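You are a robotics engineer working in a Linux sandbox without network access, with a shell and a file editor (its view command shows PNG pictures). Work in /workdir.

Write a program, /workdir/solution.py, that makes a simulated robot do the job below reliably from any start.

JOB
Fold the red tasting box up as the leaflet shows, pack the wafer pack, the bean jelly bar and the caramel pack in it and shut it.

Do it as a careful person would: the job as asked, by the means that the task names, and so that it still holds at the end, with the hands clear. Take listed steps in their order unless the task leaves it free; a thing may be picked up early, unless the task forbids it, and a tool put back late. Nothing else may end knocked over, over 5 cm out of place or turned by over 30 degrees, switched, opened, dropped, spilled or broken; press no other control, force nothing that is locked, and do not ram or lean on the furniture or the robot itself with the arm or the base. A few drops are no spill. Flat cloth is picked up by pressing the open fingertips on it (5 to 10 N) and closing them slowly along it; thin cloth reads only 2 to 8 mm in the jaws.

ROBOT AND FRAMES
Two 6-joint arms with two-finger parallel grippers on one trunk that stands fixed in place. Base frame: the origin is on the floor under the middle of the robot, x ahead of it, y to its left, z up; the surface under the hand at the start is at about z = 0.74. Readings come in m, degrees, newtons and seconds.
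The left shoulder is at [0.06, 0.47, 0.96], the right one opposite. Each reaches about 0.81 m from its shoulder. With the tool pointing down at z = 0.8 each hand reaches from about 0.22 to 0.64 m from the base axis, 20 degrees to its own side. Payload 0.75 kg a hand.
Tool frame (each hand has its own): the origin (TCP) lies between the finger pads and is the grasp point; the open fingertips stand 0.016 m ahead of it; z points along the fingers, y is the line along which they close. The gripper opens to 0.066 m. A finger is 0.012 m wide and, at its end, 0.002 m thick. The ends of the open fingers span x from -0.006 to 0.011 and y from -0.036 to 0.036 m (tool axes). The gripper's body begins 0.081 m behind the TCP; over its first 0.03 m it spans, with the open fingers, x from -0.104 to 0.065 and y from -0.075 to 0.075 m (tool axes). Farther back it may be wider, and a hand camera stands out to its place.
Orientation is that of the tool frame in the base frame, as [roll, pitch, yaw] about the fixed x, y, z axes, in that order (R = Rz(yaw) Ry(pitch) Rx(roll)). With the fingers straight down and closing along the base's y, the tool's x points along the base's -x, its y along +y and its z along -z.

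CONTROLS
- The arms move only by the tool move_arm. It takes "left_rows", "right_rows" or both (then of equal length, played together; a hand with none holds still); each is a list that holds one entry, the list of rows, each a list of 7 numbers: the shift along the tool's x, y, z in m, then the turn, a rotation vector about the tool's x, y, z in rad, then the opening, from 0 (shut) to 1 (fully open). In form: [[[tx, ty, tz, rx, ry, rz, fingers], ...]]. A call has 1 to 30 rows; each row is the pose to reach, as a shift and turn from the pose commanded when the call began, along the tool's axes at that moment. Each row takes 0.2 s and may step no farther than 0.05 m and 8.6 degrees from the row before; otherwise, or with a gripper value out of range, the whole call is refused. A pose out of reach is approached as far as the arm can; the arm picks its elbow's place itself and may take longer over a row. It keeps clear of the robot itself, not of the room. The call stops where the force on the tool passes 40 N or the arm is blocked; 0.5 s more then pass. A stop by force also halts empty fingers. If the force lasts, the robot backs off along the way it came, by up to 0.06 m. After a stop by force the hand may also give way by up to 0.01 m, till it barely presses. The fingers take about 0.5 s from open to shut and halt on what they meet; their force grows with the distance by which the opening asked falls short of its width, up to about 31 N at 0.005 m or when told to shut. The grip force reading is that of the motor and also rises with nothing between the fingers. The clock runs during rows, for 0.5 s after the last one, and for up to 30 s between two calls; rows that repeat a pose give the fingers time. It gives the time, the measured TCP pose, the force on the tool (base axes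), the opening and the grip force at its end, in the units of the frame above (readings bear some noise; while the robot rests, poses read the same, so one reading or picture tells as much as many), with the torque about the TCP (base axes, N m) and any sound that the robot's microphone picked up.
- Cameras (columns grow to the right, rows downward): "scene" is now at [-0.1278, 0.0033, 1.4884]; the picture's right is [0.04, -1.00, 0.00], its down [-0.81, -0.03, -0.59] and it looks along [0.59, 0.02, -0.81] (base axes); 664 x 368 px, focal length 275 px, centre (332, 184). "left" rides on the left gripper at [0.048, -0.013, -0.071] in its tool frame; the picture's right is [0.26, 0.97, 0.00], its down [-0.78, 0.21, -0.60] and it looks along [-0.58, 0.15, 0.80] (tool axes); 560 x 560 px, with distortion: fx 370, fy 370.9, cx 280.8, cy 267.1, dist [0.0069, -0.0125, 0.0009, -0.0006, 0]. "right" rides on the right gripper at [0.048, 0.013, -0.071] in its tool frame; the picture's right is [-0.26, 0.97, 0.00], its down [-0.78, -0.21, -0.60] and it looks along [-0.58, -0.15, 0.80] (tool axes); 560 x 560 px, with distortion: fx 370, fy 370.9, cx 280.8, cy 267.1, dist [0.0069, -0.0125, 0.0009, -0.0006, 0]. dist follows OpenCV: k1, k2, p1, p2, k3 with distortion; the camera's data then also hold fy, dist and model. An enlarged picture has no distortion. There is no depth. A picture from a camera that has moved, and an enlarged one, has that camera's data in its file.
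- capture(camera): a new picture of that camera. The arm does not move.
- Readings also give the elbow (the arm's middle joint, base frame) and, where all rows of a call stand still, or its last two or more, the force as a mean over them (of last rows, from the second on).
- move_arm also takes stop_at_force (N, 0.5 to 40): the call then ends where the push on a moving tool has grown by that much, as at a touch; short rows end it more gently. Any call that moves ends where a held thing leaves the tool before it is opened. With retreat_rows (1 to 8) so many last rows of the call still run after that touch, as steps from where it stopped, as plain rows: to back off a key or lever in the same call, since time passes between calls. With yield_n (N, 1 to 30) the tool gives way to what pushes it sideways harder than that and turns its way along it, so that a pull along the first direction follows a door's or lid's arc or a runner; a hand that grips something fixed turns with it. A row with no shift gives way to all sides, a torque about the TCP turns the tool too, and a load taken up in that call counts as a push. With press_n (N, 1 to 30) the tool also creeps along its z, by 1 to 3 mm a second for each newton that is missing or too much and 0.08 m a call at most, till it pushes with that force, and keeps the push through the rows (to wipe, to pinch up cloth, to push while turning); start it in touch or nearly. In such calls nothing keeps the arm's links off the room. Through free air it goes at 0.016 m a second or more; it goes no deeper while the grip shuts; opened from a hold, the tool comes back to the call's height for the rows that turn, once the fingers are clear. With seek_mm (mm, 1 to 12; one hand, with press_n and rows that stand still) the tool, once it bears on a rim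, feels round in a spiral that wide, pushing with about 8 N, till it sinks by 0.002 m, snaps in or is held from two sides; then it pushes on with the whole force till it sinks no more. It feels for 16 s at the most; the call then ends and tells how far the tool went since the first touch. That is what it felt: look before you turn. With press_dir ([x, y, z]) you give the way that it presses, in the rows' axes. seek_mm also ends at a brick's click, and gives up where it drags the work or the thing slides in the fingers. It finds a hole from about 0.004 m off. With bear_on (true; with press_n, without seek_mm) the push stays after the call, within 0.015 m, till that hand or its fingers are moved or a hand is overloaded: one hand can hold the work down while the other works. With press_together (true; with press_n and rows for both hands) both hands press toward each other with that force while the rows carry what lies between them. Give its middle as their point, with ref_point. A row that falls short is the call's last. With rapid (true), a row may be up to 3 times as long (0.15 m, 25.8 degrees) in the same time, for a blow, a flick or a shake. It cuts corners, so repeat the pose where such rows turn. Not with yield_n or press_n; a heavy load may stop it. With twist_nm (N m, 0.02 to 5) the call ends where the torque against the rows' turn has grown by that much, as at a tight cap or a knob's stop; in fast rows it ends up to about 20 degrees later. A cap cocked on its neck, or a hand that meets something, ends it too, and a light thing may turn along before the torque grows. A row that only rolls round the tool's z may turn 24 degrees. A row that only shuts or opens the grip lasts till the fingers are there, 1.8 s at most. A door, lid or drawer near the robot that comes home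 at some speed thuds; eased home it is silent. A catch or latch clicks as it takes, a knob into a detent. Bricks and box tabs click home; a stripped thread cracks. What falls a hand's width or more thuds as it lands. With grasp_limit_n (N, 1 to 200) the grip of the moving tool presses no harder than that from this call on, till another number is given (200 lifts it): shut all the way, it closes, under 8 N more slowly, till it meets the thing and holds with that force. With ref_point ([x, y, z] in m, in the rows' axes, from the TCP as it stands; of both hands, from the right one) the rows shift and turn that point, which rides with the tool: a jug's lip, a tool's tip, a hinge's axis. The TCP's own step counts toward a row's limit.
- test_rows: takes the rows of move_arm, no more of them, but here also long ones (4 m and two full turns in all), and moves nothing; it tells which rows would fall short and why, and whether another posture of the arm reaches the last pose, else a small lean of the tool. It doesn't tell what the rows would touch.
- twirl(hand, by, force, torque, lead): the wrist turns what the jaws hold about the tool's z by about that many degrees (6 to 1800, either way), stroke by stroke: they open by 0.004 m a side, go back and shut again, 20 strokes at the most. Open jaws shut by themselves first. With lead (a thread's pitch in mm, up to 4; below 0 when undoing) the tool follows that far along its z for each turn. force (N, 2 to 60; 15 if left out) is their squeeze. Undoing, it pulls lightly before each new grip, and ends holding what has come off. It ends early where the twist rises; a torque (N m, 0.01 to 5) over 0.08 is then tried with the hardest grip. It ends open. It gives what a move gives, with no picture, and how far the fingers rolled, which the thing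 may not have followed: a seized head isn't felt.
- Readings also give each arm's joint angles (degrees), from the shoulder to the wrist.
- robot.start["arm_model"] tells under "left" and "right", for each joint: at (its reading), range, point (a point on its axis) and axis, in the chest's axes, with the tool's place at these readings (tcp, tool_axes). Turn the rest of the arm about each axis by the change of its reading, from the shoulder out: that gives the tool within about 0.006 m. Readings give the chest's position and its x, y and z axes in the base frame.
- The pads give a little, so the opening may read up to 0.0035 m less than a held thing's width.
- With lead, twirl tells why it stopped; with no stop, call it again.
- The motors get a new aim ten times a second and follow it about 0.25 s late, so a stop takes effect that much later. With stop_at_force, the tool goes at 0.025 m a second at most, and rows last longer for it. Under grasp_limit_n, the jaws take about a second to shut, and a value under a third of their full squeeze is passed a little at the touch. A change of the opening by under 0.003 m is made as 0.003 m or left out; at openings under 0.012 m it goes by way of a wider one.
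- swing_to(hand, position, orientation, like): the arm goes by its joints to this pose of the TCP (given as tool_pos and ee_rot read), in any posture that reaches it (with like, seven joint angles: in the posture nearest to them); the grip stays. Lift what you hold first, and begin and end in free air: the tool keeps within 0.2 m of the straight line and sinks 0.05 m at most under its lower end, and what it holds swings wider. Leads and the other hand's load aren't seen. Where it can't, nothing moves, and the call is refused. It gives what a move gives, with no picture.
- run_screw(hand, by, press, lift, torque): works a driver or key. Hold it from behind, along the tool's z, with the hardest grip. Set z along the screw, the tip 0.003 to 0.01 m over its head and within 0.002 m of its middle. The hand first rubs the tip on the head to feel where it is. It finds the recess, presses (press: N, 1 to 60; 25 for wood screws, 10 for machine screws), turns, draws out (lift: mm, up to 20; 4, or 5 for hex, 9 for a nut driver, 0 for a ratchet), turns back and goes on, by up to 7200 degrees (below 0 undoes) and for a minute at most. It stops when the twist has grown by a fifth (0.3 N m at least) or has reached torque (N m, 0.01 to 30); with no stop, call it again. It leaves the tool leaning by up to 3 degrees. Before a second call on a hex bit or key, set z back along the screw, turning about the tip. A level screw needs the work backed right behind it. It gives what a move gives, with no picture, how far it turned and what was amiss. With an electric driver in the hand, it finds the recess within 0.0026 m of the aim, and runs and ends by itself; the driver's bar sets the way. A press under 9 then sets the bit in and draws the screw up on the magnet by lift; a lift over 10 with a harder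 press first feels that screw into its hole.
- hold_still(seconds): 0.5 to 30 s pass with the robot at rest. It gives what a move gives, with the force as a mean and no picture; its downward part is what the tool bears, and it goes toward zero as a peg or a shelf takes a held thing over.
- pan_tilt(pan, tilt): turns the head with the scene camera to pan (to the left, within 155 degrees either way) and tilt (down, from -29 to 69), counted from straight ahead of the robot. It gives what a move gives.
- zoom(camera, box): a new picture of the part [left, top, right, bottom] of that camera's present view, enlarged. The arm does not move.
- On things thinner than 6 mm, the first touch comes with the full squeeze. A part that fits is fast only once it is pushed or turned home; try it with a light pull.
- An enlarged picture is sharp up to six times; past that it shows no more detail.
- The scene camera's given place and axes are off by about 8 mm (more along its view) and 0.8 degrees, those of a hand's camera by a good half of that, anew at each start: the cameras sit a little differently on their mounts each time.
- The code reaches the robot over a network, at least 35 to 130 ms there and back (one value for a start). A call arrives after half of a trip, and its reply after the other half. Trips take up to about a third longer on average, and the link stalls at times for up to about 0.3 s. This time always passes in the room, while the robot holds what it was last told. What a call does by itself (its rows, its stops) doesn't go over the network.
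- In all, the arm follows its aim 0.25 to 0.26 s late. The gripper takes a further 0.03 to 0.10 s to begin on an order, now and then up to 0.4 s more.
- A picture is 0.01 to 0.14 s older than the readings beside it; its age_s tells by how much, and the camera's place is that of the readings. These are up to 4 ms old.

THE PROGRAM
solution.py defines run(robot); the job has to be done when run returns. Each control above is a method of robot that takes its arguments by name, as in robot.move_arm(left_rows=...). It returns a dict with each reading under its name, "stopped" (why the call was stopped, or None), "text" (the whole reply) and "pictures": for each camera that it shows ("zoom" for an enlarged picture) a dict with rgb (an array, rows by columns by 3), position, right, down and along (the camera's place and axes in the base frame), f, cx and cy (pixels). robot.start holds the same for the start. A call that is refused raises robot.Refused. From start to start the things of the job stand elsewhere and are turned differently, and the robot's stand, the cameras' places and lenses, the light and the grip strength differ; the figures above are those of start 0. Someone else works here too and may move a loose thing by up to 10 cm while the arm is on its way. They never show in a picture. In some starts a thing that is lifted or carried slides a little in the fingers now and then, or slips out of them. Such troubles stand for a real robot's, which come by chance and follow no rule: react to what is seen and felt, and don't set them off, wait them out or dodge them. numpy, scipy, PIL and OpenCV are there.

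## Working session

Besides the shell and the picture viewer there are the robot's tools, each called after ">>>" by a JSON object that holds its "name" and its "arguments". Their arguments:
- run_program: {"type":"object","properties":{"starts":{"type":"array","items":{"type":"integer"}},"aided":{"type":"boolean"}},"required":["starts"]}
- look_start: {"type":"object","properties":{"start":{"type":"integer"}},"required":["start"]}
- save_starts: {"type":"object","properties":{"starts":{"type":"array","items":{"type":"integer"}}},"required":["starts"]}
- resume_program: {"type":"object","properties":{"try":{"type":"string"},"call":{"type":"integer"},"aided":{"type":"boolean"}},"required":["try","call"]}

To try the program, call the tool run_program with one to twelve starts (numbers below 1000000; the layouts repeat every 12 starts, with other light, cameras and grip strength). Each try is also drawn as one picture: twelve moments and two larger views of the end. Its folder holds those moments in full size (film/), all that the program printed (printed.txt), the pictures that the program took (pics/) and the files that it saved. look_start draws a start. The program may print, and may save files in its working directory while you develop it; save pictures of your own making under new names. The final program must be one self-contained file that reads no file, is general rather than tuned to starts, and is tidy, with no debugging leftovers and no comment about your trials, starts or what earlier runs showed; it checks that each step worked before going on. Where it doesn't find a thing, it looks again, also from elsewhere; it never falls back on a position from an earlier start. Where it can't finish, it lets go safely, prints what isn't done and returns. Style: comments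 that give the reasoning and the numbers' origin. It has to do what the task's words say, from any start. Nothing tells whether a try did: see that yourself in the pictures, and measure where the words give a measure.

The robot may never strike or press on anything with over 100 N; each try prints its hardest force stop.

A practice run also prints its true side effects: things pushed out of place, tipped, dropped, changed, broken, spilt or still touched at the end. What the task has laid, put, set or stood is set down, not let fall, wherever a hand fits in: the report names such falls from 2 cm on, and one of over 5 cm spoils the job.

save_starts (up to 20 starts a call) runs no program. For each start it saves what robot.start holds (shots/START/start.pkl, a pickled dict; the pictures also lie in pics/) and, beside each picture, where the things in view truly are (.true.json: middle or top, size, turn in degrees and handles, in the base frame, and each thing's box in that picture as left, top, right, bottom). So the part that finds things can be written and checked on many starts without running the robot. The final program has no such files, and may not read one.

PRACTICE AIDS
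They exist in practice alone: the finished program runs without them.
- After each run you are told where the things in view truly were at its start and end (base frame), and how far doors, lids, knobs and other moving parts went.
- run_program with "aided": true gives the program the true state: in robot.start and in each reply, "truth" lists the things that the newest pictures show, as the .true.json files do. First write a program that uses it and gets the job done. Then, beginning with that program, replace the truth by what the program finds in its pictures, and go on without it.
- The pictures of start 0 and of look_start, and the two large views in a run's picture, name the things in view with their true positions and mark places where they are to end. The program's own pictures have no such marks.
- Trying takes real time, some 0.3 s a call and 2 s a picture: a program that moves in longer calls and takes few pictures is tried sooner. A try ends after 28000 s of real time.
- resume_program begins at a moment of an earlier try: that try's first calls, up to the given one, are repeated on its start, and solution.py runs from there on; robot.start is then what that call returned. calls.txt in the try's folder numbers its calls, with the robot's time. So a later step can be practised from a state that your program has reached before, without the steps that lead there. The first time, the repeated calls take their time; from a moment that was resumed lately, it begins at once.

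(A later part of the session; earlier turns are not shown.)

```bash
cd /workdir && cat src/45_bench* src/50_fold*
```

```text
# ---------------------------------------------------------------- ways of touching the box

OTHER = {"left": "right", "right": "left"}
# The four long edges of a finger, in mm from the middle of its tip: x, away from the other finger, z.
FINGER = np.vstack([np.linspace((6 * x, tip, 0), (22 * x, root, -51), 52)
                    for x in (-1, 1) for tip, root in ((0, 5), (2.5, 27))])


def pressing(box, u, v, camera, lean=0, gap=0.05, height=HALF_CARD):
    """Both fingertips set down on the box. The hand leans away from its camera's side."""
    z = toward(-Z, camera, lean)
    tip = box.at(u, v, height + 6 * np.sin(np.radians(abs(lean))))
    return Pose.with_tip(tip, tool(z, np.cross(z, camera)), gap)


def against(pose, side, box, panel):
    """The pose, shifted square to a panel until one finger touches the panel's outer face."""
    R, p = box.frames()[panel]
    _, v, height = ((pose.tip(side) + FINGER * [1, side, 1] @ pose.R.T * MM - p) @ R / MM).T
    extent = np.array(PANELS[panel][3])[:, 1]
    over = (v > extent.min()) & (v < extent.max())
    return pose.moved(-(height[over].max() + HALF_CARD) * MM * R[:, 2])


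@dataclass
class Pinch:
    """A grip that rides with a panel: its point (mm), the fingers' direction and their closing line."""
    panel: str
    point: tuple
    into: np.ndarray
    across: np.ndarray

    def at(self, box, gap=0.0):
        R = box.frames()[self.panel][0]
        return Pose(box.at(*self.point, self.panel), tool(R @ self.into, R @ self.across), gap)


class Pad:
    """The pad of one open finger, set against a panel's free edge to push the panel up.

    The hand is tilted by 6 degrees, so that the idle finger is clear of the card.
    """

    def __init__(self, box, panel, point, direction, camera, lean=0):
        self.box, self.panel, self.point, self.direction = box, panel, point, direction
        self.outward = box.R @ direction
        self.side = np.sign(np.cross(Z, self.outward) @ camera)
        self.down = toward(-Z, -self.outward, 6)
        self.R = tool(toward(self.down, camera, lean), self.side * toward(self.outward, -Z, 6))

    def edge(self, angles):
        """The edge's lower corner, the direction from the crease to it, and the panel's normal."""
        box = self.box.folded(angles)
        R = box.frames()[self.panel][0]
        return box.at(*self.point, -HALF_CARD, self.panel), R @ self.direction, R[:, 2]

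    def slope(self, angles):
        along = self.edge(angles)[1]
        return (np.degrees(np.arctan2(along[2], along @ self.outward)) + 45) % 360 - 45

    def force(self, angles, lengthwise, square):
        _, along, normal = self.edge(angles)
        return square * normal - lengthwise * along

    def at(self, angles, out=0, up=0, wider=0):
        """The finger reaches 12 mm past the edge, or down to the table."""
        corner, along, _ = self.edge(angles)
        slope, table = self.slope(angles), TABLE + 0.005 * abs(self.R[2, 0])
        tip = corner + self.down * min(0.012, corner[2] - table) if slope < 84 else corner - 0.012 * along
        # The jaws narrow as the panel comes over, to stay clear of the other hand.
        gap = np.interp(slope, (50, 110), (0.045, 0.014)) + wider * MM
        return Pose.with_tip(tip + (out * self.outward + up * Z) * MM, self.R, gap, self.side)

    def carried(self, start, angles, turn):
        """The finger stays on the edge as it met it at the start, and turns by that many degrees."""
        pose, turn = self.at(start), turned(np.cross(self.outward, Z), turn)
        return replace(pose, p=self.edge(angles)[0] + turn @ (pose.p - self.edge(start)[0]), R=turn @ pose.R)


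class Bench:
    """The robot, what it knows of the box, and the moves that all steps share."""

    def __init__(self, rig, eye, box):
        self.rig, self.eye = rig, eye
        self.box = self.expected = box
        self.fallen = set()     # the packs that have slipped and may lie anyhow

    def clear_height(self):
        """The TCP's height for travel: over the walls, or over the lid once that is raised."""
        return 1.0 if max(self.box["back"], self.expected["back"]) > 15 else 0.89

    def expect(self, angles):
        self.expected = self.box.folded(angles)

    def look(self):
        """Measure the box. It may be as expected, as it was, or between."""
        creases = [name for name in CREASES if self.expected[name] != self.box[name]]
        guesses = [self.expected] if self.expected is self.box else [self.expected, self.box]
        self.box = self.expected = self.eye.measure(guesses, creases)

    def check_unmoved(self):
        before = self.eye.box_view
        if self.eye.has_moved(before, lambda view: view.redness() > 0.5, hidden_by_packs(before)):
            raise Hitch("the box has been moved")

    def withdraw(self):
        """Let go of everything and get the hands out, whatever they were doing."""
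        rig = self.rig
        for way_out in range(6):
            for hand in [hand for hand in HANDS if not rig.is_parked(hand)]:
                pose = rig.goal(hand).pushing(0)
                free = pose.opened(np.clip(rig.width(hand) + 0.008, 0.02, FULL_GAP))
                # Along the fingers first; where the other arm is in the way, homeward or up.
                direction = (-pose.R[:, 2], unit(SHOULDER[hand] - pose.p), Z)[way_out % 3]
                try:
                    rig.move_hand(hand, pose, free, free.moved(0.04 * direction))
                    rig.park(hand, self.clear_height())
                except Hitch:
                    continue
        if not all(rig.is_parked(hand) for hand in HANDS):
            raise GiveUp("the hands cannot be withdrawn")

    def attempt(self, step, *arguments):
        try:
            step(self, *arguments)
            for hand in HANDS:
                self.rig.park(hand, self.clear_height())
        except Hitch as hitch:
            print(f"{step.__name__}: {hitch}; looking again")
            self.withdraw()
        self.look()

    def enter(self, check=True, **poses):
        """Bring parked hands to poses just short of the box, and see that it is still there."""
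        height = self.clear_height()
        for hand, pose in poses.items():
            self.rig.swing(hand, self.rig.overhead(hand, pose, height))
        paths = {hand: [pose.moved(max(0, height - 0.04 - pose.p[2]) * Z), pose] for hand, pose in poses.items()}
        self.rig.move(**paths, step=0.03, grasp_limit_n=200)
        if check:
            self.check_unmoved()
        for hand in poses:
            self.rig.settle(hand)

    def enter_holding(self, hand, pose, holder, force):
        """Bring one hand to a pose, and hold the box down with the other."""
        self.enter(**{OTHER[hand]: holder.moved(0.006 * Z), hand: pose})
        self.press(OTHER[hand], holder, force)

    def press(self, hand, pose, force):
        self.rig.move_hand(hand, *(pose.pushing(-share * force * Z) for share in (0, 0.5, 1)), step=0.008)

    def unpress(self, hand):
        pose = self.rig.goal(hand).pushing(0)
        self.rig.move_hand(hand, pose, pose.moved(0.02 * Z), pose.moved(0.07 * Z), step=0.03)

    def braced(self, hand, path, **options):
        """Move one hand while the one that holds the box leans against its push.

        The table's friction takes over half of that push; the soft arm has to take the rest.
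        """
        holder = self.rig.goal(OTHER[hand])
        counter = [holder.pushing(holder.force * Z - 0.42 * pose.force * (X + Y)) for pose in path]
        self.rig.move(**{hand: path, OTHER[hand]: counter}, **options)

    def grip(self, hand, pose, force=200):
        self.rig.move_hand(hand, pose)
        self.rig.move_hand(hand, pose.opened(0), grasp_limit_n=force)
        # Pinched card reads 1.8 mm, shut fingers 0.
        if self.rig.width(hand) < 0.0008:
            raise Hitch(f"the {hand} hand has missed its grip")

    def release(self, hand, gap=0.035, back=0.04):
        pose = self.rig.goal(hand).pushing(0)
        free = pose.opened(min(FULL_GAP, max(gap, self.rig.width(hand) + 0.015)))
        self.rig.move_hand(hand, pose, free, free.backed(back))

    def bend(self, hand, pinch, box, start, top, rest, seconds, by=12):
        """Bend a pinched panel, hold it while the crease sets, and ease it back to its rest.

        A panel that snaps back, or is pushed back, loses much of its set.
        """
        self.rig.move_hand(hand, *(pinch.at(box.folded(a)) for a in steps(start, top, by)), turn=8)
        self.rig.wait(seconds)
        self.rig.move_hand(hand, *(pinch.at(box.folded(a)) for a in steps(top, rest, by)), turn=8)


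# ---------------------------------------------------------------- moving the box

# The near side has to be 0.28 m ahead for a hand to get behind it past the robot's trunk.
NEAR_SIDE_PLACE = (0.425, 0.02, 0)
# The left arm has to be bent at the far side, or its joints' friction swamps the feel.
FAR_SIDE_PLACE = (0.355, 0.04, 0)
# Here both hands reach the rest of the box with their fingers upright.
WORK_PLACE = (0.376, 0.015, 0)


def drag(bench, goal):
    """Slide the flat blank under the fingertips of both hands."""
    paths = {}
    for hand, v in (("left", 230), ("right", -150)):
        start, end = (pressing(box, -20, v, -box.R[:, 0], gap=0.02) for box in (bench.box, goal))
        # The soft arms trail a dragged load by about 6 mm.
        beyond = end.moved(0.006 * unit(end.p - start.p))
        paths[hand] = [start.moved(0.015 * Z), start, start.pushing(-4 * Z), beyond.pushing(-4 * Z),
                       end, end.moved(0.015 * Z)]
    bench.enter(**{hand: path[0] for hand, path in paths.items()})
    bench.rig.move(**paths, step=0.012)


def shift(bench, place):
    """Slide the box to a place: by a side wall if one stands in reach, else under the fingertips."""
    box = bench.box
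    goal = bench.expected = Box(*place, box.angles)
    side, s = ("near side", -1) if box.p[0] > 0.35 else ("far side", 1)
    if box[side] < 70:
        drag(bench, goal)
        return
    hand, sign = ("left", 1) if box.p[1] > 0 else ("right", -1)
    pinch, upright = Pinch(side, (138 * s, 0, 0), -s * X, -s * sign * Z), {side: max(88, box[side])}
    if box["lid"] > 25:
        hand, pinch = "right", Pinch("floor", (0, -78, 44), -Z, Y)
    start, end = pinch.at(box.folded(upright), 0.04), pinch.at(goal.folded(upright))
    bench.enter(**{hand: start.backed(0.025)})
    bench.grip(hand, start)
    bench.rig.move_hand(hand, end, step=0.015, turn=4)
    bench.rig.settle(hand)
    bench.rig.move_hand(hand, end)
    bench.release(hand, back=0.025)


# ---------------------------------------------------------------- pushing panels up

def angles_of(box, creases):
    return {name: box[name] for name in creases}


def sprung_back(start, top):
    return {name: max(start[name], at_rest(angle)) for name, angle in top.items()}


def prise(bench, hand, pad, start, top, push, turn):
    """Lift a flat panel by the friction of a fingertip on its cut edge; return its new rest.

    No fingertip gets under card that lies flat. The crease resists with 3 to 5 N at the
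    edge, which takes a push of 13 to 16 N along the panel, and even so the tip slips off
    at 25 to 30 degrees. The set that remains is enough for a deeper seat the next time.
    """
    rig, seat, inward = bench.rig, pad.at(start), -pad.outward
    square, share, goal = 4, 0, 0.75
    bench.braced(hand, [pad.at(start, 4, 3), pad.at(start, 3).pushing(-5 * Z)]
                 + [seat.pushing(part * push * inward - 4 * Z) for part in (0.2, 0.6, 1)], step=0.01)
    low, rise = rig.pose(hand).tip(pad.side)[2], (pad.edge(top)[0] - pad.edge(start)[0])[2]

    def carried(angles, lengthwise, square):
        risen = pad.slope(angles) - pad.slope(start)
        return pad.carried(start, angles, turn * min(30, risen)).pushing(pad.force(angles, lengthwise, square))

    # Under this push the panel buckles about as readily as the arm gives way, so the height
    # has to be felt for, and briskly, as the tip creeps. The gripper reads half of the push.
    for _ in range(5):
        push += 2 * (rig.grip_force(hand) < 0.4 * min(push, 16) and push < 19)
        bench.braced(hand, [carried(between(start, top, goal), push, square)], step=0.007, turn=8)
        before, share = share, (rig.pose(hand).tip(pad.side)[2] - low) / rise
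        if share > 0.82 or rig.grip_force(hand) < 2:
            break
        square += np.clip(8 * (goal - share - 0.1), 0, 3)
        goal = max(goal + 0.1, share + 0.3)
    held = rig.grip_force(hand) > 2
    reached = between(start, top, np.clip(share if held else before, 0, 1.2))
    rig.wait(4)
    rest = sprung_back(start, reached)
    way = steps(reached, rest, 7)
    pushes = held * np.linspace(0.7 * push, 2, len(way))
    eased = [carried(angles, lengthwise, 0) for angles, lengthwise in zip(way, pushes)]
    bench.braced(hand, eased + [eased[-1].moved(-0.008 * inward).pushing(0), pad.at(rest, 8, 4)], turn=8)
    return rest


def sweep(bench, hand, pad, start, stages, seconds, most_push=14, last_push=3.5):
    """Push a panel that stands off the table through these stages, and ease it back."""
    slope = pad.slope(start)
    # While the panel is low, only friction keeps its edge on the pad.
    push = min(most_push, np.interp(slope, (8, 20, 60), (14, 7, 2)))
    bench.braced(hand, [pad.at(start, 10), pad.at(start, 3).pushing(-3 * (slope < 12) * Z),
                        pad.at(start).pushing(-push * pad.outward)], step=0.01)
    way = [angles for a, b in zip([start, *stages], stages) for angles in steps(a, b, 8)]
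    path = [pad.at(a).pushing(pad.force(a, np.interp(pad.slope(a), (20, 70), (push, 0)), 3.5)) for a in way]
    bench.braced(hand, path + [path[-1].pushing(pad.force(way[-1], 0, last_push))])
    bench.rig.wait(seconds)
    free = pad.slope(sprung_back(start, way[-1])) - 12
    back = [angles for angles in way[::-1] if pad.slope(angles) > free]
    # The jaws open a little, or the robot would take the load's end for a lost grip.
    bench.braced(hand, [pad.at(angles, wider=4) for angles in back] + [pad.at(back[-1], 6, up, 4) for up in (0, 30)])


# ---------------------------------------------------------------- the leaflet's steps

def sign_of(panel):
    return -1 if panel.startswith("near") else 1


def fold_side(bench, side):
    """Take a side up in three strokes: off the table, halfway, and as far as its ears let it.

    In one long stroke the edge would ride up the pad, till the finger pushed the wall's foot.
    """
    box, s = bench.box, sign_of(side)
    # The scene camera cannot tell 25 from 50 degrees on the far side; starting low suits both.
    start = {side: box[side] if box[side] > 65 else np.clip(box[side], 0, 22)}
    # The hands lean apart, each toward its own shoulder. The holder is as near to the
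    # line of the push as they allow, since a hard push turns a box that is held beside it.
    hand, v, camera = ("left", 40, -box.R[:, 1]) if s > 0 else ("right", 0, box.R[:, 1])
    pad = Pad(box, side, (140.8 * s, v), s * X, camera, 15)
    holder = pressing(box, -35 * s, v - s * (25 if box[side] < 20 else 50), -camera, 33, 0.04)
    bench.enter_holding(hand, pad.at(start, 10, 12), holder, np.interp(box[side], (3.5, 20), (21, 16)))
    if box[side] < 3.5:
        bench.expect({side: 6})
        prise(bench, hand, pad, start, {side: 24}, 16, 0.25)
    elif box[side] < 20:
        bench.expect({side: 36})
        sweep(bench, hand, pad, start, [{side: 83}], 3)
    else:
        bench.expect({side: 86, side.replace("side", "back ear"): -10, side.replace("side", "front ear"): -10})
        sweep(bench, hand, pad, start, [{side: 148}], 25, last_push=7.5 + 0.5 * s)
    bench.unpress(OTHER[hand])


def fold_ear(bench, ear):
    """Pinch an ear and turn it in. Its side is held upright by the same grip."""
    box, s = bench.box, sign_of(ear)
    side = ear.split()[0] + " side"
    if "back" in ear:
        hand, k, lean, holder = "left", 1, 0, pressing(box, 0, -60, box.R[:, 1], 33, 0.04)
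    else:
        # The lean keeps the right wrist clear of the trunk; the holder has the back ears behind it.
        hand, k, lean, holder = "right", -1, 8, pressing(box, 0, 48, -box.R[:, 1], 20, 0.02)
    pinch = Pinch(ear, (138 * s, 114 * k, 0), toward(-s * X, k * Y, lean), -k * Z)
    # The wrist's roll ends 12 degrees outward; the closing fingers draw in an ear that is farther.
    start, top, rest = ({side: 88, ear: angle} for angle in (max(box[ear], -12), 147, at_rest(147)))
    first = pinch.at(box.folded(start), 0.05)
    bench.expect(rest)
    bench.enter_holding(hand, first.backed(0.025), holder, 10)
    bench.grip(hand, first, 20)
    bench.bend(hand, pinch, box, start, top, rest, 8)
    bench.release(hand, back=0.024)
    bench.unpress(OTHER[hand])


def front_at(*angles):
    return dict(zip(("front", "rim", "inner"), angles))


def front_holder(box):
    return pressing(box, 0, 62, -box.R[:, 1], 15, 0.02)


def raise_front(bench):
    """Push the front wall up by the edge of the inner wall; its three creases share the bend."""
    box = bench.box
    pad, start = Pad(box, "inner", (0, -183.8), -Y, -box.R[:, 0]), angles_of(box, front_at(0, 0, 0))
    stages = [front_at(30, 20, 18), front_at(60, 25, 22), front_at(88, 32, 28)]
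    bench.expect(sprung_back(start, stages[-1]))
    bench.enter_holding("right", pad.at(start, 7, 12), front_holder(box), 19)
    # A crease softens as it is bent, and the rim's has to stay ahead of the inner wall's for
    # the roll. A hard push along the wall would favour the latter, so the pushes are light.
    if pad.slope(start) < 6:
        start = prise(bench, "right", pad, start, front_at(0, 19, 18), 13, 0.7)
    sweep(bench, "right", pad, start, [a for a in stages if a["front"] > start["front"]], 3, most_push=8)
    bench.unpress("left")


def roll_front(bench):
    """Roll the inner wall over the ears with one finger, then squeeze it home with both."""
    box, rig = bench.box, bench.rig
    V = box.R[:, 1]

    def upright(tilt):
        return tool(toward(-Z, -V, tilt), V)

    def rolling(angles):
        # The finger at +y touches the inner wall 42 mm from its crease. As the wall comes
        # down, the hand straightens and the other finger closes in on the front wall.
        rolled, state = sum(angles.values()), box.folded(angles)
        tilt = np.interp(rolled, (173, 209, 231, 248), (-25, -15, -5, 2))
        gap = np.interp(rolled, (136, 173, 209, 231, 248), (52, 60, 60, 48, 34)) * MM
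        pose = Pose.with_tip(state.at(0, -179.5, 0, "inner"), upright(tilt), gap, 1)
        normal = state.frames()["inner"][0][:, 2]
        return against(pose, 1, state, "inner").pushing(np.interp(rolled, (60, 90, 200), (1, 3, 4.5)) * normal)

    def squeezing(v, tilt):
        return Pose.with_tip(box.at(0, v, 12), upright(tilt), 0)

    # The creases give way one after another: the front's first, the inner wall's last.
    start = angles_of(box, front_at(0, 0, 0))
    stages = [front_at(88, 26, 22), front_at(88, 60, 25), front_at(88, 95, 26), front_at(89, 97, 45)]
    stages = [a for a in stages if sum(a.values()) > sum(start.values())] + [front_at(89, 97, 62)]
    bench.expect(front_at(60, 50, 40))
    if box["front"] < 80:
        touch = rolling(start)
        first = touch.moved(-0.01 * unit(touch.force)).pushing(0)
        bench.enter_holding("right", first.moved(0.02 * Z), front_holder(box), 14)
        rig.clicks = 0
        rig.move_hand("right", first, *(rolling(angles) for a, b in zip([start, *stages], stages)
                                        for angles in steps(a, b, 9)))
    else:
        first = squeezing(-70, 2).opened(0.05)
        bench.enter_holding("right", first.backed(0.05), front_holder(box), 14)
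        rig.move_hand("right", first)
    rig.move_hand("right", *[squeezing(-73, 2).pushing(-4 * V - 3 * Z)] * 3)
    # The doubled wall reads 8 to 22 mm. Its tabs jam on the floor just short of their
    # slots; rocking the wall walks them in.
    if 0.006 < rig.width("right") < 0.028:
        for tilt in (4, 6, 10, 16):
            for rocked in (-12, tilt):
                rig.move_hand("right", *[squeezing(-77, rocked)] * 2, turn=4)
            if rig.clicks >= 2:
                bench.box = bench.expected = box.folded(LOCKED_TRAY)
                break
        rig.move_hand("right", *[squeezing(-77, 0).pushing(-6 * Z)] * 2)
    # A wall that has not locked springs up again, and must not be left leaning on a finger.
    bench.release("right", 0.026 if rig.clicks >= 2 else 0.05, 0.1)
    bench.unpress("left")


WINGS = ("near wing", "far wing")
LID_BEND = 128      # as far as a pinched wing or flap turns before the hand meets the lid


def fold_lid_parts(bench):
    """Tip the box up by its front wall, so that the wings and the flap can be pinched.

    They are too short and stiff to be prised off the table.
    """
    box, rig = bench.box, bench.rig
    wall, tilt, rest = Pinch("floor", (0, -78, 32), -Z, Y), 35, 0.6 * (LID_BEND - 12)
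    parts = [name for name in (*WINGS, "flap") if box[name] < 50]

    def tipped(degrees, angles=()):
        # In the air the lid sags under its own weight.
        sagging = min(1, degrees / 8)
        return box.tilted(degrees).folded({"back": box["back"] - 2 * sagging, "lid": box["lid"] - sagging, **dict(angles)})

    def take(pinch):
        first = pinch.at(tipped(tilt), 0.06)
        rig.park("left")
        bench.enter(check=False, left=first.backed(0.08))
        bench.grip("left", first)

    bench.expect(dict.fromkeys(parts, rest))
    bench.enter(right=wall.at(box, 0.04).backed(0.04))
    bench.grip("right", wall.at(box, 0.04))
    try:
        rig.move_hand("right", *(wall.at(box.tilted(a)).pushing(-3 * Z) for a in range(5, tilt + 1, 5)))
        for wing in set(parts) & set(WINGS):
            s = sign_of(wing)
            pinch = Pinch(wing, (116 * s, 254, 0), toward(-Y, -s * X, 15), -Z)
            take(pinch)
            bench.bend("left", pinch, tipped(tilt), {wing: box[wing]}, {wing: LID_BEND}, {wing: rest}, 5)
            bench.release("left", back=0.09)
        if "flap" in parts:
            pinch = Pinch("flap", (0, 318, 0), -Y, -Z)
            take(pinch)
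            # The box comes down while the flap goes up, which keeps the wrist in its range.
            angles = np.linspace(max(0, box["flap"]), 90, 13)[1:]
            tilts = np.interp(angles, (0, 30, 60, 90), (tilt, 20, 8, 0))
            rig.move(left=[pinch.at(tipped(t, {"flap": a})) for t, a in zip(tilts, angles)],
                     right=[wall.at(box.tilted(t)).pushing(-3 * Z) for t in tilts], turn=8)
            bench.bend("left", pinch, box, {"flap": 90}, {"flap": LID_BEND}, {"flap": rest}, 5)
            bench.release("left")
    except Hitch:
        bench.release("left", FULL_GAP, 0.09)
        raise
    finally:
        now = np.degrees(np.arccos(min(1, -rig.goal("right").R[2, 2])))
        rig.move_hand("right", *(wall.at(box.tilted(a)) for a in np.linspace(now, 0, 8)))
    bench.release("right", 0.04)


def overbend_wing(bench, wing):
    """Press a wing on to 155 degrees, so that it stays just past upright and clears the side."""
    box, s = bench.box, sign_of(wing)
    V = box.R[:, 1]
    pad, start = Pad(box, wing, (128 * s, 225), s * X, -V), angles_of(box, [wing])
    bench.expect({wing: 92})
    bench.enter_holding("left", pad.at(start, 7, 12), pressing(box, 0, 40, -V, -10), 14)
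    sweep(bench, "left", pad, start, [{wing: 155}], 12)
    bench.unpress("right")


def raise_back(bench):
    """Lift the lid by a wing until the back wall is upright. It stays at about half of that."""
    box = bench.box
    pinch = Pinch("near wing", (-120, 210, 0), toward(X, -Y, 50), Z)
    start, top, rest = ({"near wing": 90, "back": angle} for angle in (box["back"], 90, at_rest(90)))
    first = pinch.at(box.folded(start), 0.04)
    # The right hand holds the front wall, well off to the side where the left does not come.
    wall = Pinch("floor", (50, -78, 36), toward(-Z, -X, 10), Y).at(box, 0.03)
    bench.enter(left=first.backed(0.04), right=wall.backed(0.04))
    bench.expect({"back": 40})
    bench.grip("right", wall)
    bench.grip("left", first)
    bench.bend("left", pinch, box, start, top, rest, 10, by=6)
    bench.release("left", back=0.05)
    bench.release("right")


def shut(bench):
    """Push the lid over with the left hand, then tuck the flap in and press with the right.

    The flap has been left short of upright on purpose: sprung against the front wall,
    it is what keeps the lid down.
    """
    box, rig = bench.box, bench.rig
    U, V, _ = box.R.T

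    def pushing_over(angles, out=0):
        # The fingertips slide down the lid as it comes over, to leave its end to the other hand.
        state, R = box.folded(angles), tool(toward(-Z, -V, 40), -U)
        v = np.interp(angles["back"] + angles["lid"], (100, 150), (264, 199))
        if sprung and angles["back"] < 90:
            # Its wings lie on the back ears, and ride over them only if it is pushed at the hinge.
            v = 140
        pose = against(Pose.with_tip(state.at(0, v, 0, "lid"), R, 0.05), 1, state, "lid")
        return pose.moved(-out * MM * state.frames()["lid"][0][:, 2])

    def tucking(lid, flap):
        # One fingertip is on the lid and one on the flap, with their crease between them.
        state = box.folded({"back": 90, "lid": lid, "flap": flap})
        upper, lower = state.at(0, 272.6, -HALF_CARD, "lid"), state.at(0, 306.6, -HALF_CARD, "flap")
        R = tool(np.cross(upper - lower, U) * -np.sign(np.cross(upper - lower, U)[2]), upper - lower)
        return Pose.with_tip(lower, R, np.linalg.norm(upper - lower), -1)

    def closing(lid, tilt, gap):
        # The lower finger swings clear of the flap and of the front wall.
        state = box.folded({"back": 90, "lid": lid})
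        return Pose.with_tip(state.at(0, 271, -HALF_CARD, "lid"), tool(toward(-Z, V, tilt), V), gap, 1)

    # The lid's crease gives way only once the back wall stands against its ears.
    start, flap, sprung = angles_of(box, ("back", "lid")), min(box["flap"], 85), box["lid"] > 25
    stages = [{"back": 89, "lid": min(start["lid"], 48)}, {"back": 90, "lid": max(8, min(start["lid"], 50))},
              {"back": 90, "lid": 63}]
    way = [angles for a, b in zip([start, *stages], stages) for angles in steps(a, b, 5)]
    rim = Pose.with_tip(box.at(0, -77, 52.5), tool(V - Z, V), 0.004, -1)
    bench.enter_holding("left", pushing_over(start, 12).moved(0.03 * Z), rim, 10)
    bench.expect({"back": 88, "lid": 94, "flap": 86})
    rig.move_hand("left", pushing_over(start, 12), *map(pushing_over, way))
    rig.move_hand("right", rim, rim.backed(0.03), rim.backed(0.03).moved(0.05 * Z - 0.02 * V).opened(0.02),
                  tucking(62, flap).backed(0.03), tucking(62, flap).backed(0.008), tucking(65, flap), turn=5)
    # With the lid held by the right hand, the left goes to hold the box at its back edge.
    free, back_edge = pushing_over(way[-1], 15), pressing(box, 0, 82, -V, 26, height=48.4)
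    rig.move_hand("left", free, free.moved(0.06 * V), back_edge.moved(0.012 * Z))
    rig.settle("left")
    bench.press("left", back_edge, 12)
    for lid, flap, force in ((66, flap + 12, 1.5), (68, 95, 2.5), (70, 110, 3), (74, 110, 3), (79, 106, 3)):
        rig.move_hand("right", *[tucking(lid, flap).pushing(force * V)] * 2, turn=4)
    for pose, force in ((closing(82, 35, 0.028), 1.5), (closing(85, 15, 0.045), 3),
                        (closing(90, 15, 0.045), 5), (closing(91, 15, 0.045), 9)):
        rig.move_hand("right", *[pose.pushing(-force * Z)] * 2, turn=5)
    rig.wait(20)
    bench.unpress("left")
    bench.unpress("right")
```

```bash
cd /workdir && cat src/60_pack* src/70_run*; cat mk2; cat ed.py
```

```text
# ---------------------------------------------------------------- packing

# The packs lie side by side with their lengths along v. Each is lowered where the fingers
# have room and then slid over; the jelly bar so pushes the wafer pack on toward the wall.
# name: u where it is lowered and u where it is let go, in mm
SLOTS = {"wafer pack": (-35, -43), "bean jelly bar": (20, -7), "caramel pack": (43, 43)}
GRIP_DEPTH = 0.009      # the wedge-shaped fingers take up less room the less deep they reach
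GRIP_FORCE = 4.5         # soft food keeps a dent from 7 N on


def pack_grip(pack, end, lean, roll=0, gap=0.0):
    """The hand across the pack's middle. It leans toward the end that its camera is at, and rolls sideways."""
    camera, up = end * pack.R[:, 0], pack.R[:, 2]
    z = toward(-up, -camera, lean)
    R = turned(camera, roll) @ tool(z, np.cross(z, camera))
    return Pose.with_tip(pack.middle + (pack.size[2] / 2 - GRIP_DEPTH) * up, R, gap)


def intrusion(pose, points):
    """How many mm the deepest of these points is inside the hand: a wedge of fingers, then the body."""
    x, y, behind = ((points - pose.tip()) @ pose.R * [1, 1, -1] / MM).T
    jaw = pose.gap / 2 / MM
    return np.min([np.interp(behind, (0, 51, 84, 85), (6, 22, 29, 65)) - x,
                   np.interp(behind, (0, 51, 96, 97), (6, 22, 40, 118)) + x,
                   np.interp(behind, (0, 51, 87, 88), (jaw + 2.5, jaw + 27, jaw + 28, 76)) - np.abs(y),
                   behind], axis=0).max()


def choose_grip(box, hand, pack):
    """The squarest and widest grip that is in reach and clear of the box and the room's wall."""
    wall = np.mgrid[0.1:0.9:0.02, ROOM_WALL:ROOM_WALL + 0.05:0.01, TABLE:1.1:0.02].reshape(3, -1).T
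    obstacles = np.vstack([box.surface(), wall])
    facing = pack.R[:, 0] @ unit((SHOULDER[hand] - pack.middle) * [1, 1, 0])

    def cost(choice):
        end, lean, roll, gap = choice
        pose = pack_grip(pack, *choice)
        conflict = overreach(hand, pose) / MM + max(0, intrusion(pose, obstacles) + 4)
        tilt = np.degrees(np.arccos(np.clip(-pose.R[2, 2], -1, 1)))
        return 3 * conflict + 0.2 * tilt + 0.8 * abs(roll) - gap / MM - 5 * end * facing

    # The wrist cannot turn its camera away from the shoulder. Rolled by over 12 degrees,
    # one finger would miss the pack.
    return min(product([end for end in (-1, 1) if end * facing > -0.35], range(0, 46, 5), range(-12, 13, 4),
                       pack.size[1] + np.array([0.02, 0.014, 0.009])), key=cost)


def is_packed(bench, name):
    """Whether the pack's wrapper shows inside the walls, and clear of where the wings come down."""
    view, box = bench.eye.box_view, bench.box
    length, width, height = PACKS[name][0]
    mask = ndimage.binary_opening(pack_colour(view, name), iterations=1)
    points = view.on_plane(np.argwhere(mask)[:, ::-1], TABLE + (2 * HALF_CARD + height) * MM)
    u, v, _ = ((points - box.p) @ box.R / MM).T
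    near = (np.abs(u) < 110) & (np.abs(v) < 100)
    pixel = np.linalg.norm(view.p - box.p) / view.f[0] / MM
    if np.count_nonzero(near) * pixel ** 2 < 0.15 * length * width:
        return False
    return np.percentile(np.abs(u[near]), 99) < 88 and np.percentile(np.abs(v[near]), 99) < 80


def is_holding(rig, hand, pack):
    return abs(rig.width(hand) - pack.size[1]) < 0.008 and rig.grip_force(hand) > 1


def set_down(rig, hand, pack, *path):
    """Take a held pack along these poses till it bears, and let go with the jaws barely open."""
    rig.move_hand(hand, *path, path[-1].pushing(-1.5 * Z), step=0.01)
    free = path[-1].opened(pack.size[1] + 0.006)
    rig.move_hand(hand, free, free.moved(0.02 * Z), free.moved(0.08 * Z), step=0.015)


def route(bench, hand, held, lowered):
    """From the grip to above the slot, 20 mm over the walls and round the far side of the raised lid."""
    box = bench.box
    points = [(150, 330, 115), (150, 60, 115)] if (held.p - box.p) @ box.R[:, 1] > 0.11 else []
    lifted = held.moved(0.075 * Z)
    onward = [*(replace(lowered, p=box.at(*point)) for point in points), lowered.moved(0.07 * Z)]
    return [held.moved(0.03 * Z), lifted, bench.rig.halfway(hand, lifted, onward[0]), *onward]


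def put_in(bench, name):
    """Pick a pack up and set it down in its slot."""
    rig, eye, box = bench.rig, bench.eye, bench.box
    pack = eye.find_pack(name, name in bench.fallen)
    seen = eye.zoom(pack.middle, 0.2)
    hand = nearer_hand(pack.middle)
    end, lean, roll, gap = choose_grip(box, hand, pack)
    grip = pack_grip(pack, end, lean, roll, gap)
    lowered, slid = (pack_grip(Pack(box.at(u, 3, HALF_CARD + pack.size[2] / 2 / MM), box.R @ turned(Z, 90),
                                    pack.size), 1 if hand == "left" else -1, lean) for u in SLOTS[name])
    way = route(bench, hand, grip.opened(0), lowered)
    rig.swing(hand, rig.overhead(hand, grip.moved(0.06 * pack.R[:, 2]), 0.89))
    rig.move_hand(hand, grip.moved(0.06 * pack.R[:, 2]), grip.moved(0.02 * pack.R[:, 2]))
    if eye.has_moved(seen, lambda view: pack_colour(view, name)):
        raise Hitch(f"the {name} has been moved")
    rig.settle(hand)
    try:
        bench.grip(hand, grip, GRIP_FORCE)
        for path, step in ((way[:1], 0.01), (way[1:], 0.025)):
            if not is_holding(rig, hand, pack):
                raise Hitch(f"the {name} is not square in the fingers")
            rig.move_hand(hand, *path, step=step)
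        if not is_holding(rig, hand, pack):
            raise Hitch(f"the {name} has slipped out")
        bench.check_unmoved()
        rig.settle(hand)
        set_down(rig, hand, pack, way[-1], lowered.moved(0.004 * Z), slid.moved(0.004 * Z), slid)
        bench.fallen.discard(name)
    except Hitch:
        if is_holding(rig, hand, pack):
            # It goes back to where it came from, by the way it came.
            nearest = np.argmin([np.linalg.norm(pose.p - rig.pose(hand).p) for pose in way])
            rig.move_hand(hand, *way[nearest::-1])
            set_down(rig, hand, pack, grip.opened(0))
        else:
            bench.fallen.add(name)
        raise


# ---------------------------------------------------------------- the job

def bring(bench, place, slack):
    """Have the box near a place, from which all the steps' reaches are reckoned."""
    for _ in range(4):
        if bench.box.distance_to(Box(*place)) < slack:
            return
        bench.attempt(shift, place)
    if bench.box.distance_to(Box(*place)) > 2 * slack:
        raise GiveUp("the box cannot be brought into reach")


def achieve(bench, aim, done, step, *arguments, place=WORK_PLACE, slack=0.016, tries=5):
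    """Repeat a step until the scene camera shows that it has taken."""
    for _ in range(tries):
        if done(bench.box):
            return
        bring(bench, place, slack)
        bench.attempt(step, *arguments)
    if not done(bench.box):
        raise GiveUp(aim + " has not worked")


def fold_sides(bench):
    for side, place in (("near side", NEAR_SIDE_PLACE), ("far side", FAR_SIDE_PLACE)):
        achieve(bench, f"folding the {side}", lambda box: box[side] > 80, fold_side, side, place=place, tries=12)


def fold_ears(bench):
    for ear in ("near back ear", "far back ear", "near front ear", "far front ear"):
        achieve(bench, f"folding the {ear}", lambda box: box[ear] > 72, fold_ear, ear)


def fold_front(bench):
    achieve(bench, "raising the front wall", lambda box: box["front"] > 30, raise_front, tries=8)
    achieve(bench, "locking the front wall", lambda box: box["front"] > 80 and bench.rig.clicks >= 2, roll_front)


def fold_lid(bench):
    achieve(bench, "folding the wings and the flap",
            lambda box: min(box[name] for name in (*WINGS, "flap")) >= 50, fold_lid_parts)
    for wing in WINGS:
        achieve(bench, f"setting the {wing} upright", lambda box: box[wing] > 85, overbend_wing, wing)
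    achieve(bench, "raising the back wall", lambda box: box["back"] > 25, raise_back)


def pack_sweets(bench):
    # The second round finds all in place, unless one pack has pushed another out.
    for name in 2 * list(SLOTS):
        # A pack that has fallen in is taken up again and set down, if four tries can get at it.
        for tries in range(10):
            if is_packed(bench, name) and (name not in bench.fallen or tries > 4):
                break
            bring(bench, WORK_PLACE, 0.03)
            bench.attempt(put_in, name)
        else:
            raise GiveUp(f"packing the {name} has not worked")
        bench.fallen.discard(name)


def shut_lid(bench):
    achieve(bench, "shutting the lid", lambda box: box["back"] + box["lid"] > 174, shut, slack=0.03)


STAGES = {"sides": fold_sides, "ears": fold_ears, "front wall": fold_front, "lid and back wall": fold_lid,
          "packing": pack_sweets, "shutting": shut_lid}


def set_up(rig):
    for hand in HANDS:
        rig.park(hand)
    eye = Eye(rig)
    for _ in range(3):
        try:
            bench = Bench(rig, eye, calibrate(rig, eye))
            bench.look()
            return bench
        except Hitch as hitch:
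            print(f"{hitch}; looking again")
    raise GiveUp("the hands cannot be calibrated on the blank")


def run(robot):
    rig, to_do = Rig(robot), dict(STAGES)
    try:
        bench = set_up(rig)
        for name, stage in STAGES.items():
            stage(bench)
            del to_do[name]
        print("The box is folded, packed and shut.")
    except (GiveUp, Hitch) as reason:
        print(f"Stopped: {reason}. Not done: {', '.join(to_do)}.")
#!/usr/bin/env python3
"""mk2 final | mk2 [stages=a-b] [resume=RUN:CALL] [extra.py ...]"""
import sys,glob,pickle,py_compile
a=sys.argv[1:]; src=''.join(open(f).read() for f in sorted(glob.glob('/workdir/src/*.py')))
if a!=['final']:
    src+=''.join(open('/workdir/dev/'+f).read() for f in ['truth.py','spy.py'])
    for x in a:
        if x.startswith('stages='): src+=f"ONLY={tuple(map(int,x[7:].split('-')))}\n"
        elif x.startswith('resume='):
            run,n=x[7:].split(':'); M=pickle.load(open(glob.glob(f'/workdir/runs/{run}*')[0]+'/marks.pkl','rb'))
            src+=f"RESUME={dict(M[int(n)],n=int(n))}\n"
        else: src+=open('/workdir/dev/'+x).read()
open('/workdir/solution.py','w').write(src); py_compile.compile('/workdir/solution.py',doraise=True); print(src.count('\n'),'lines')
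def sub(p,*pairs):
    p=p if '/' in p else __import__('glob').glob('/workdir/src/'+p+'*')[0]; s=open(p).read()
    for a,b in zip(pairs[::2],pairs[1::2]):
        if isinstance(a,tuple):
            i=s.index(a[0]); j=s.index(a[1],i) if a[1] else len(s); s=s[:i]+b+s[j:]
        else:
            assert a in s,(p,a); s=s.replace(a,b)
    open(p,'w').write(s)
```

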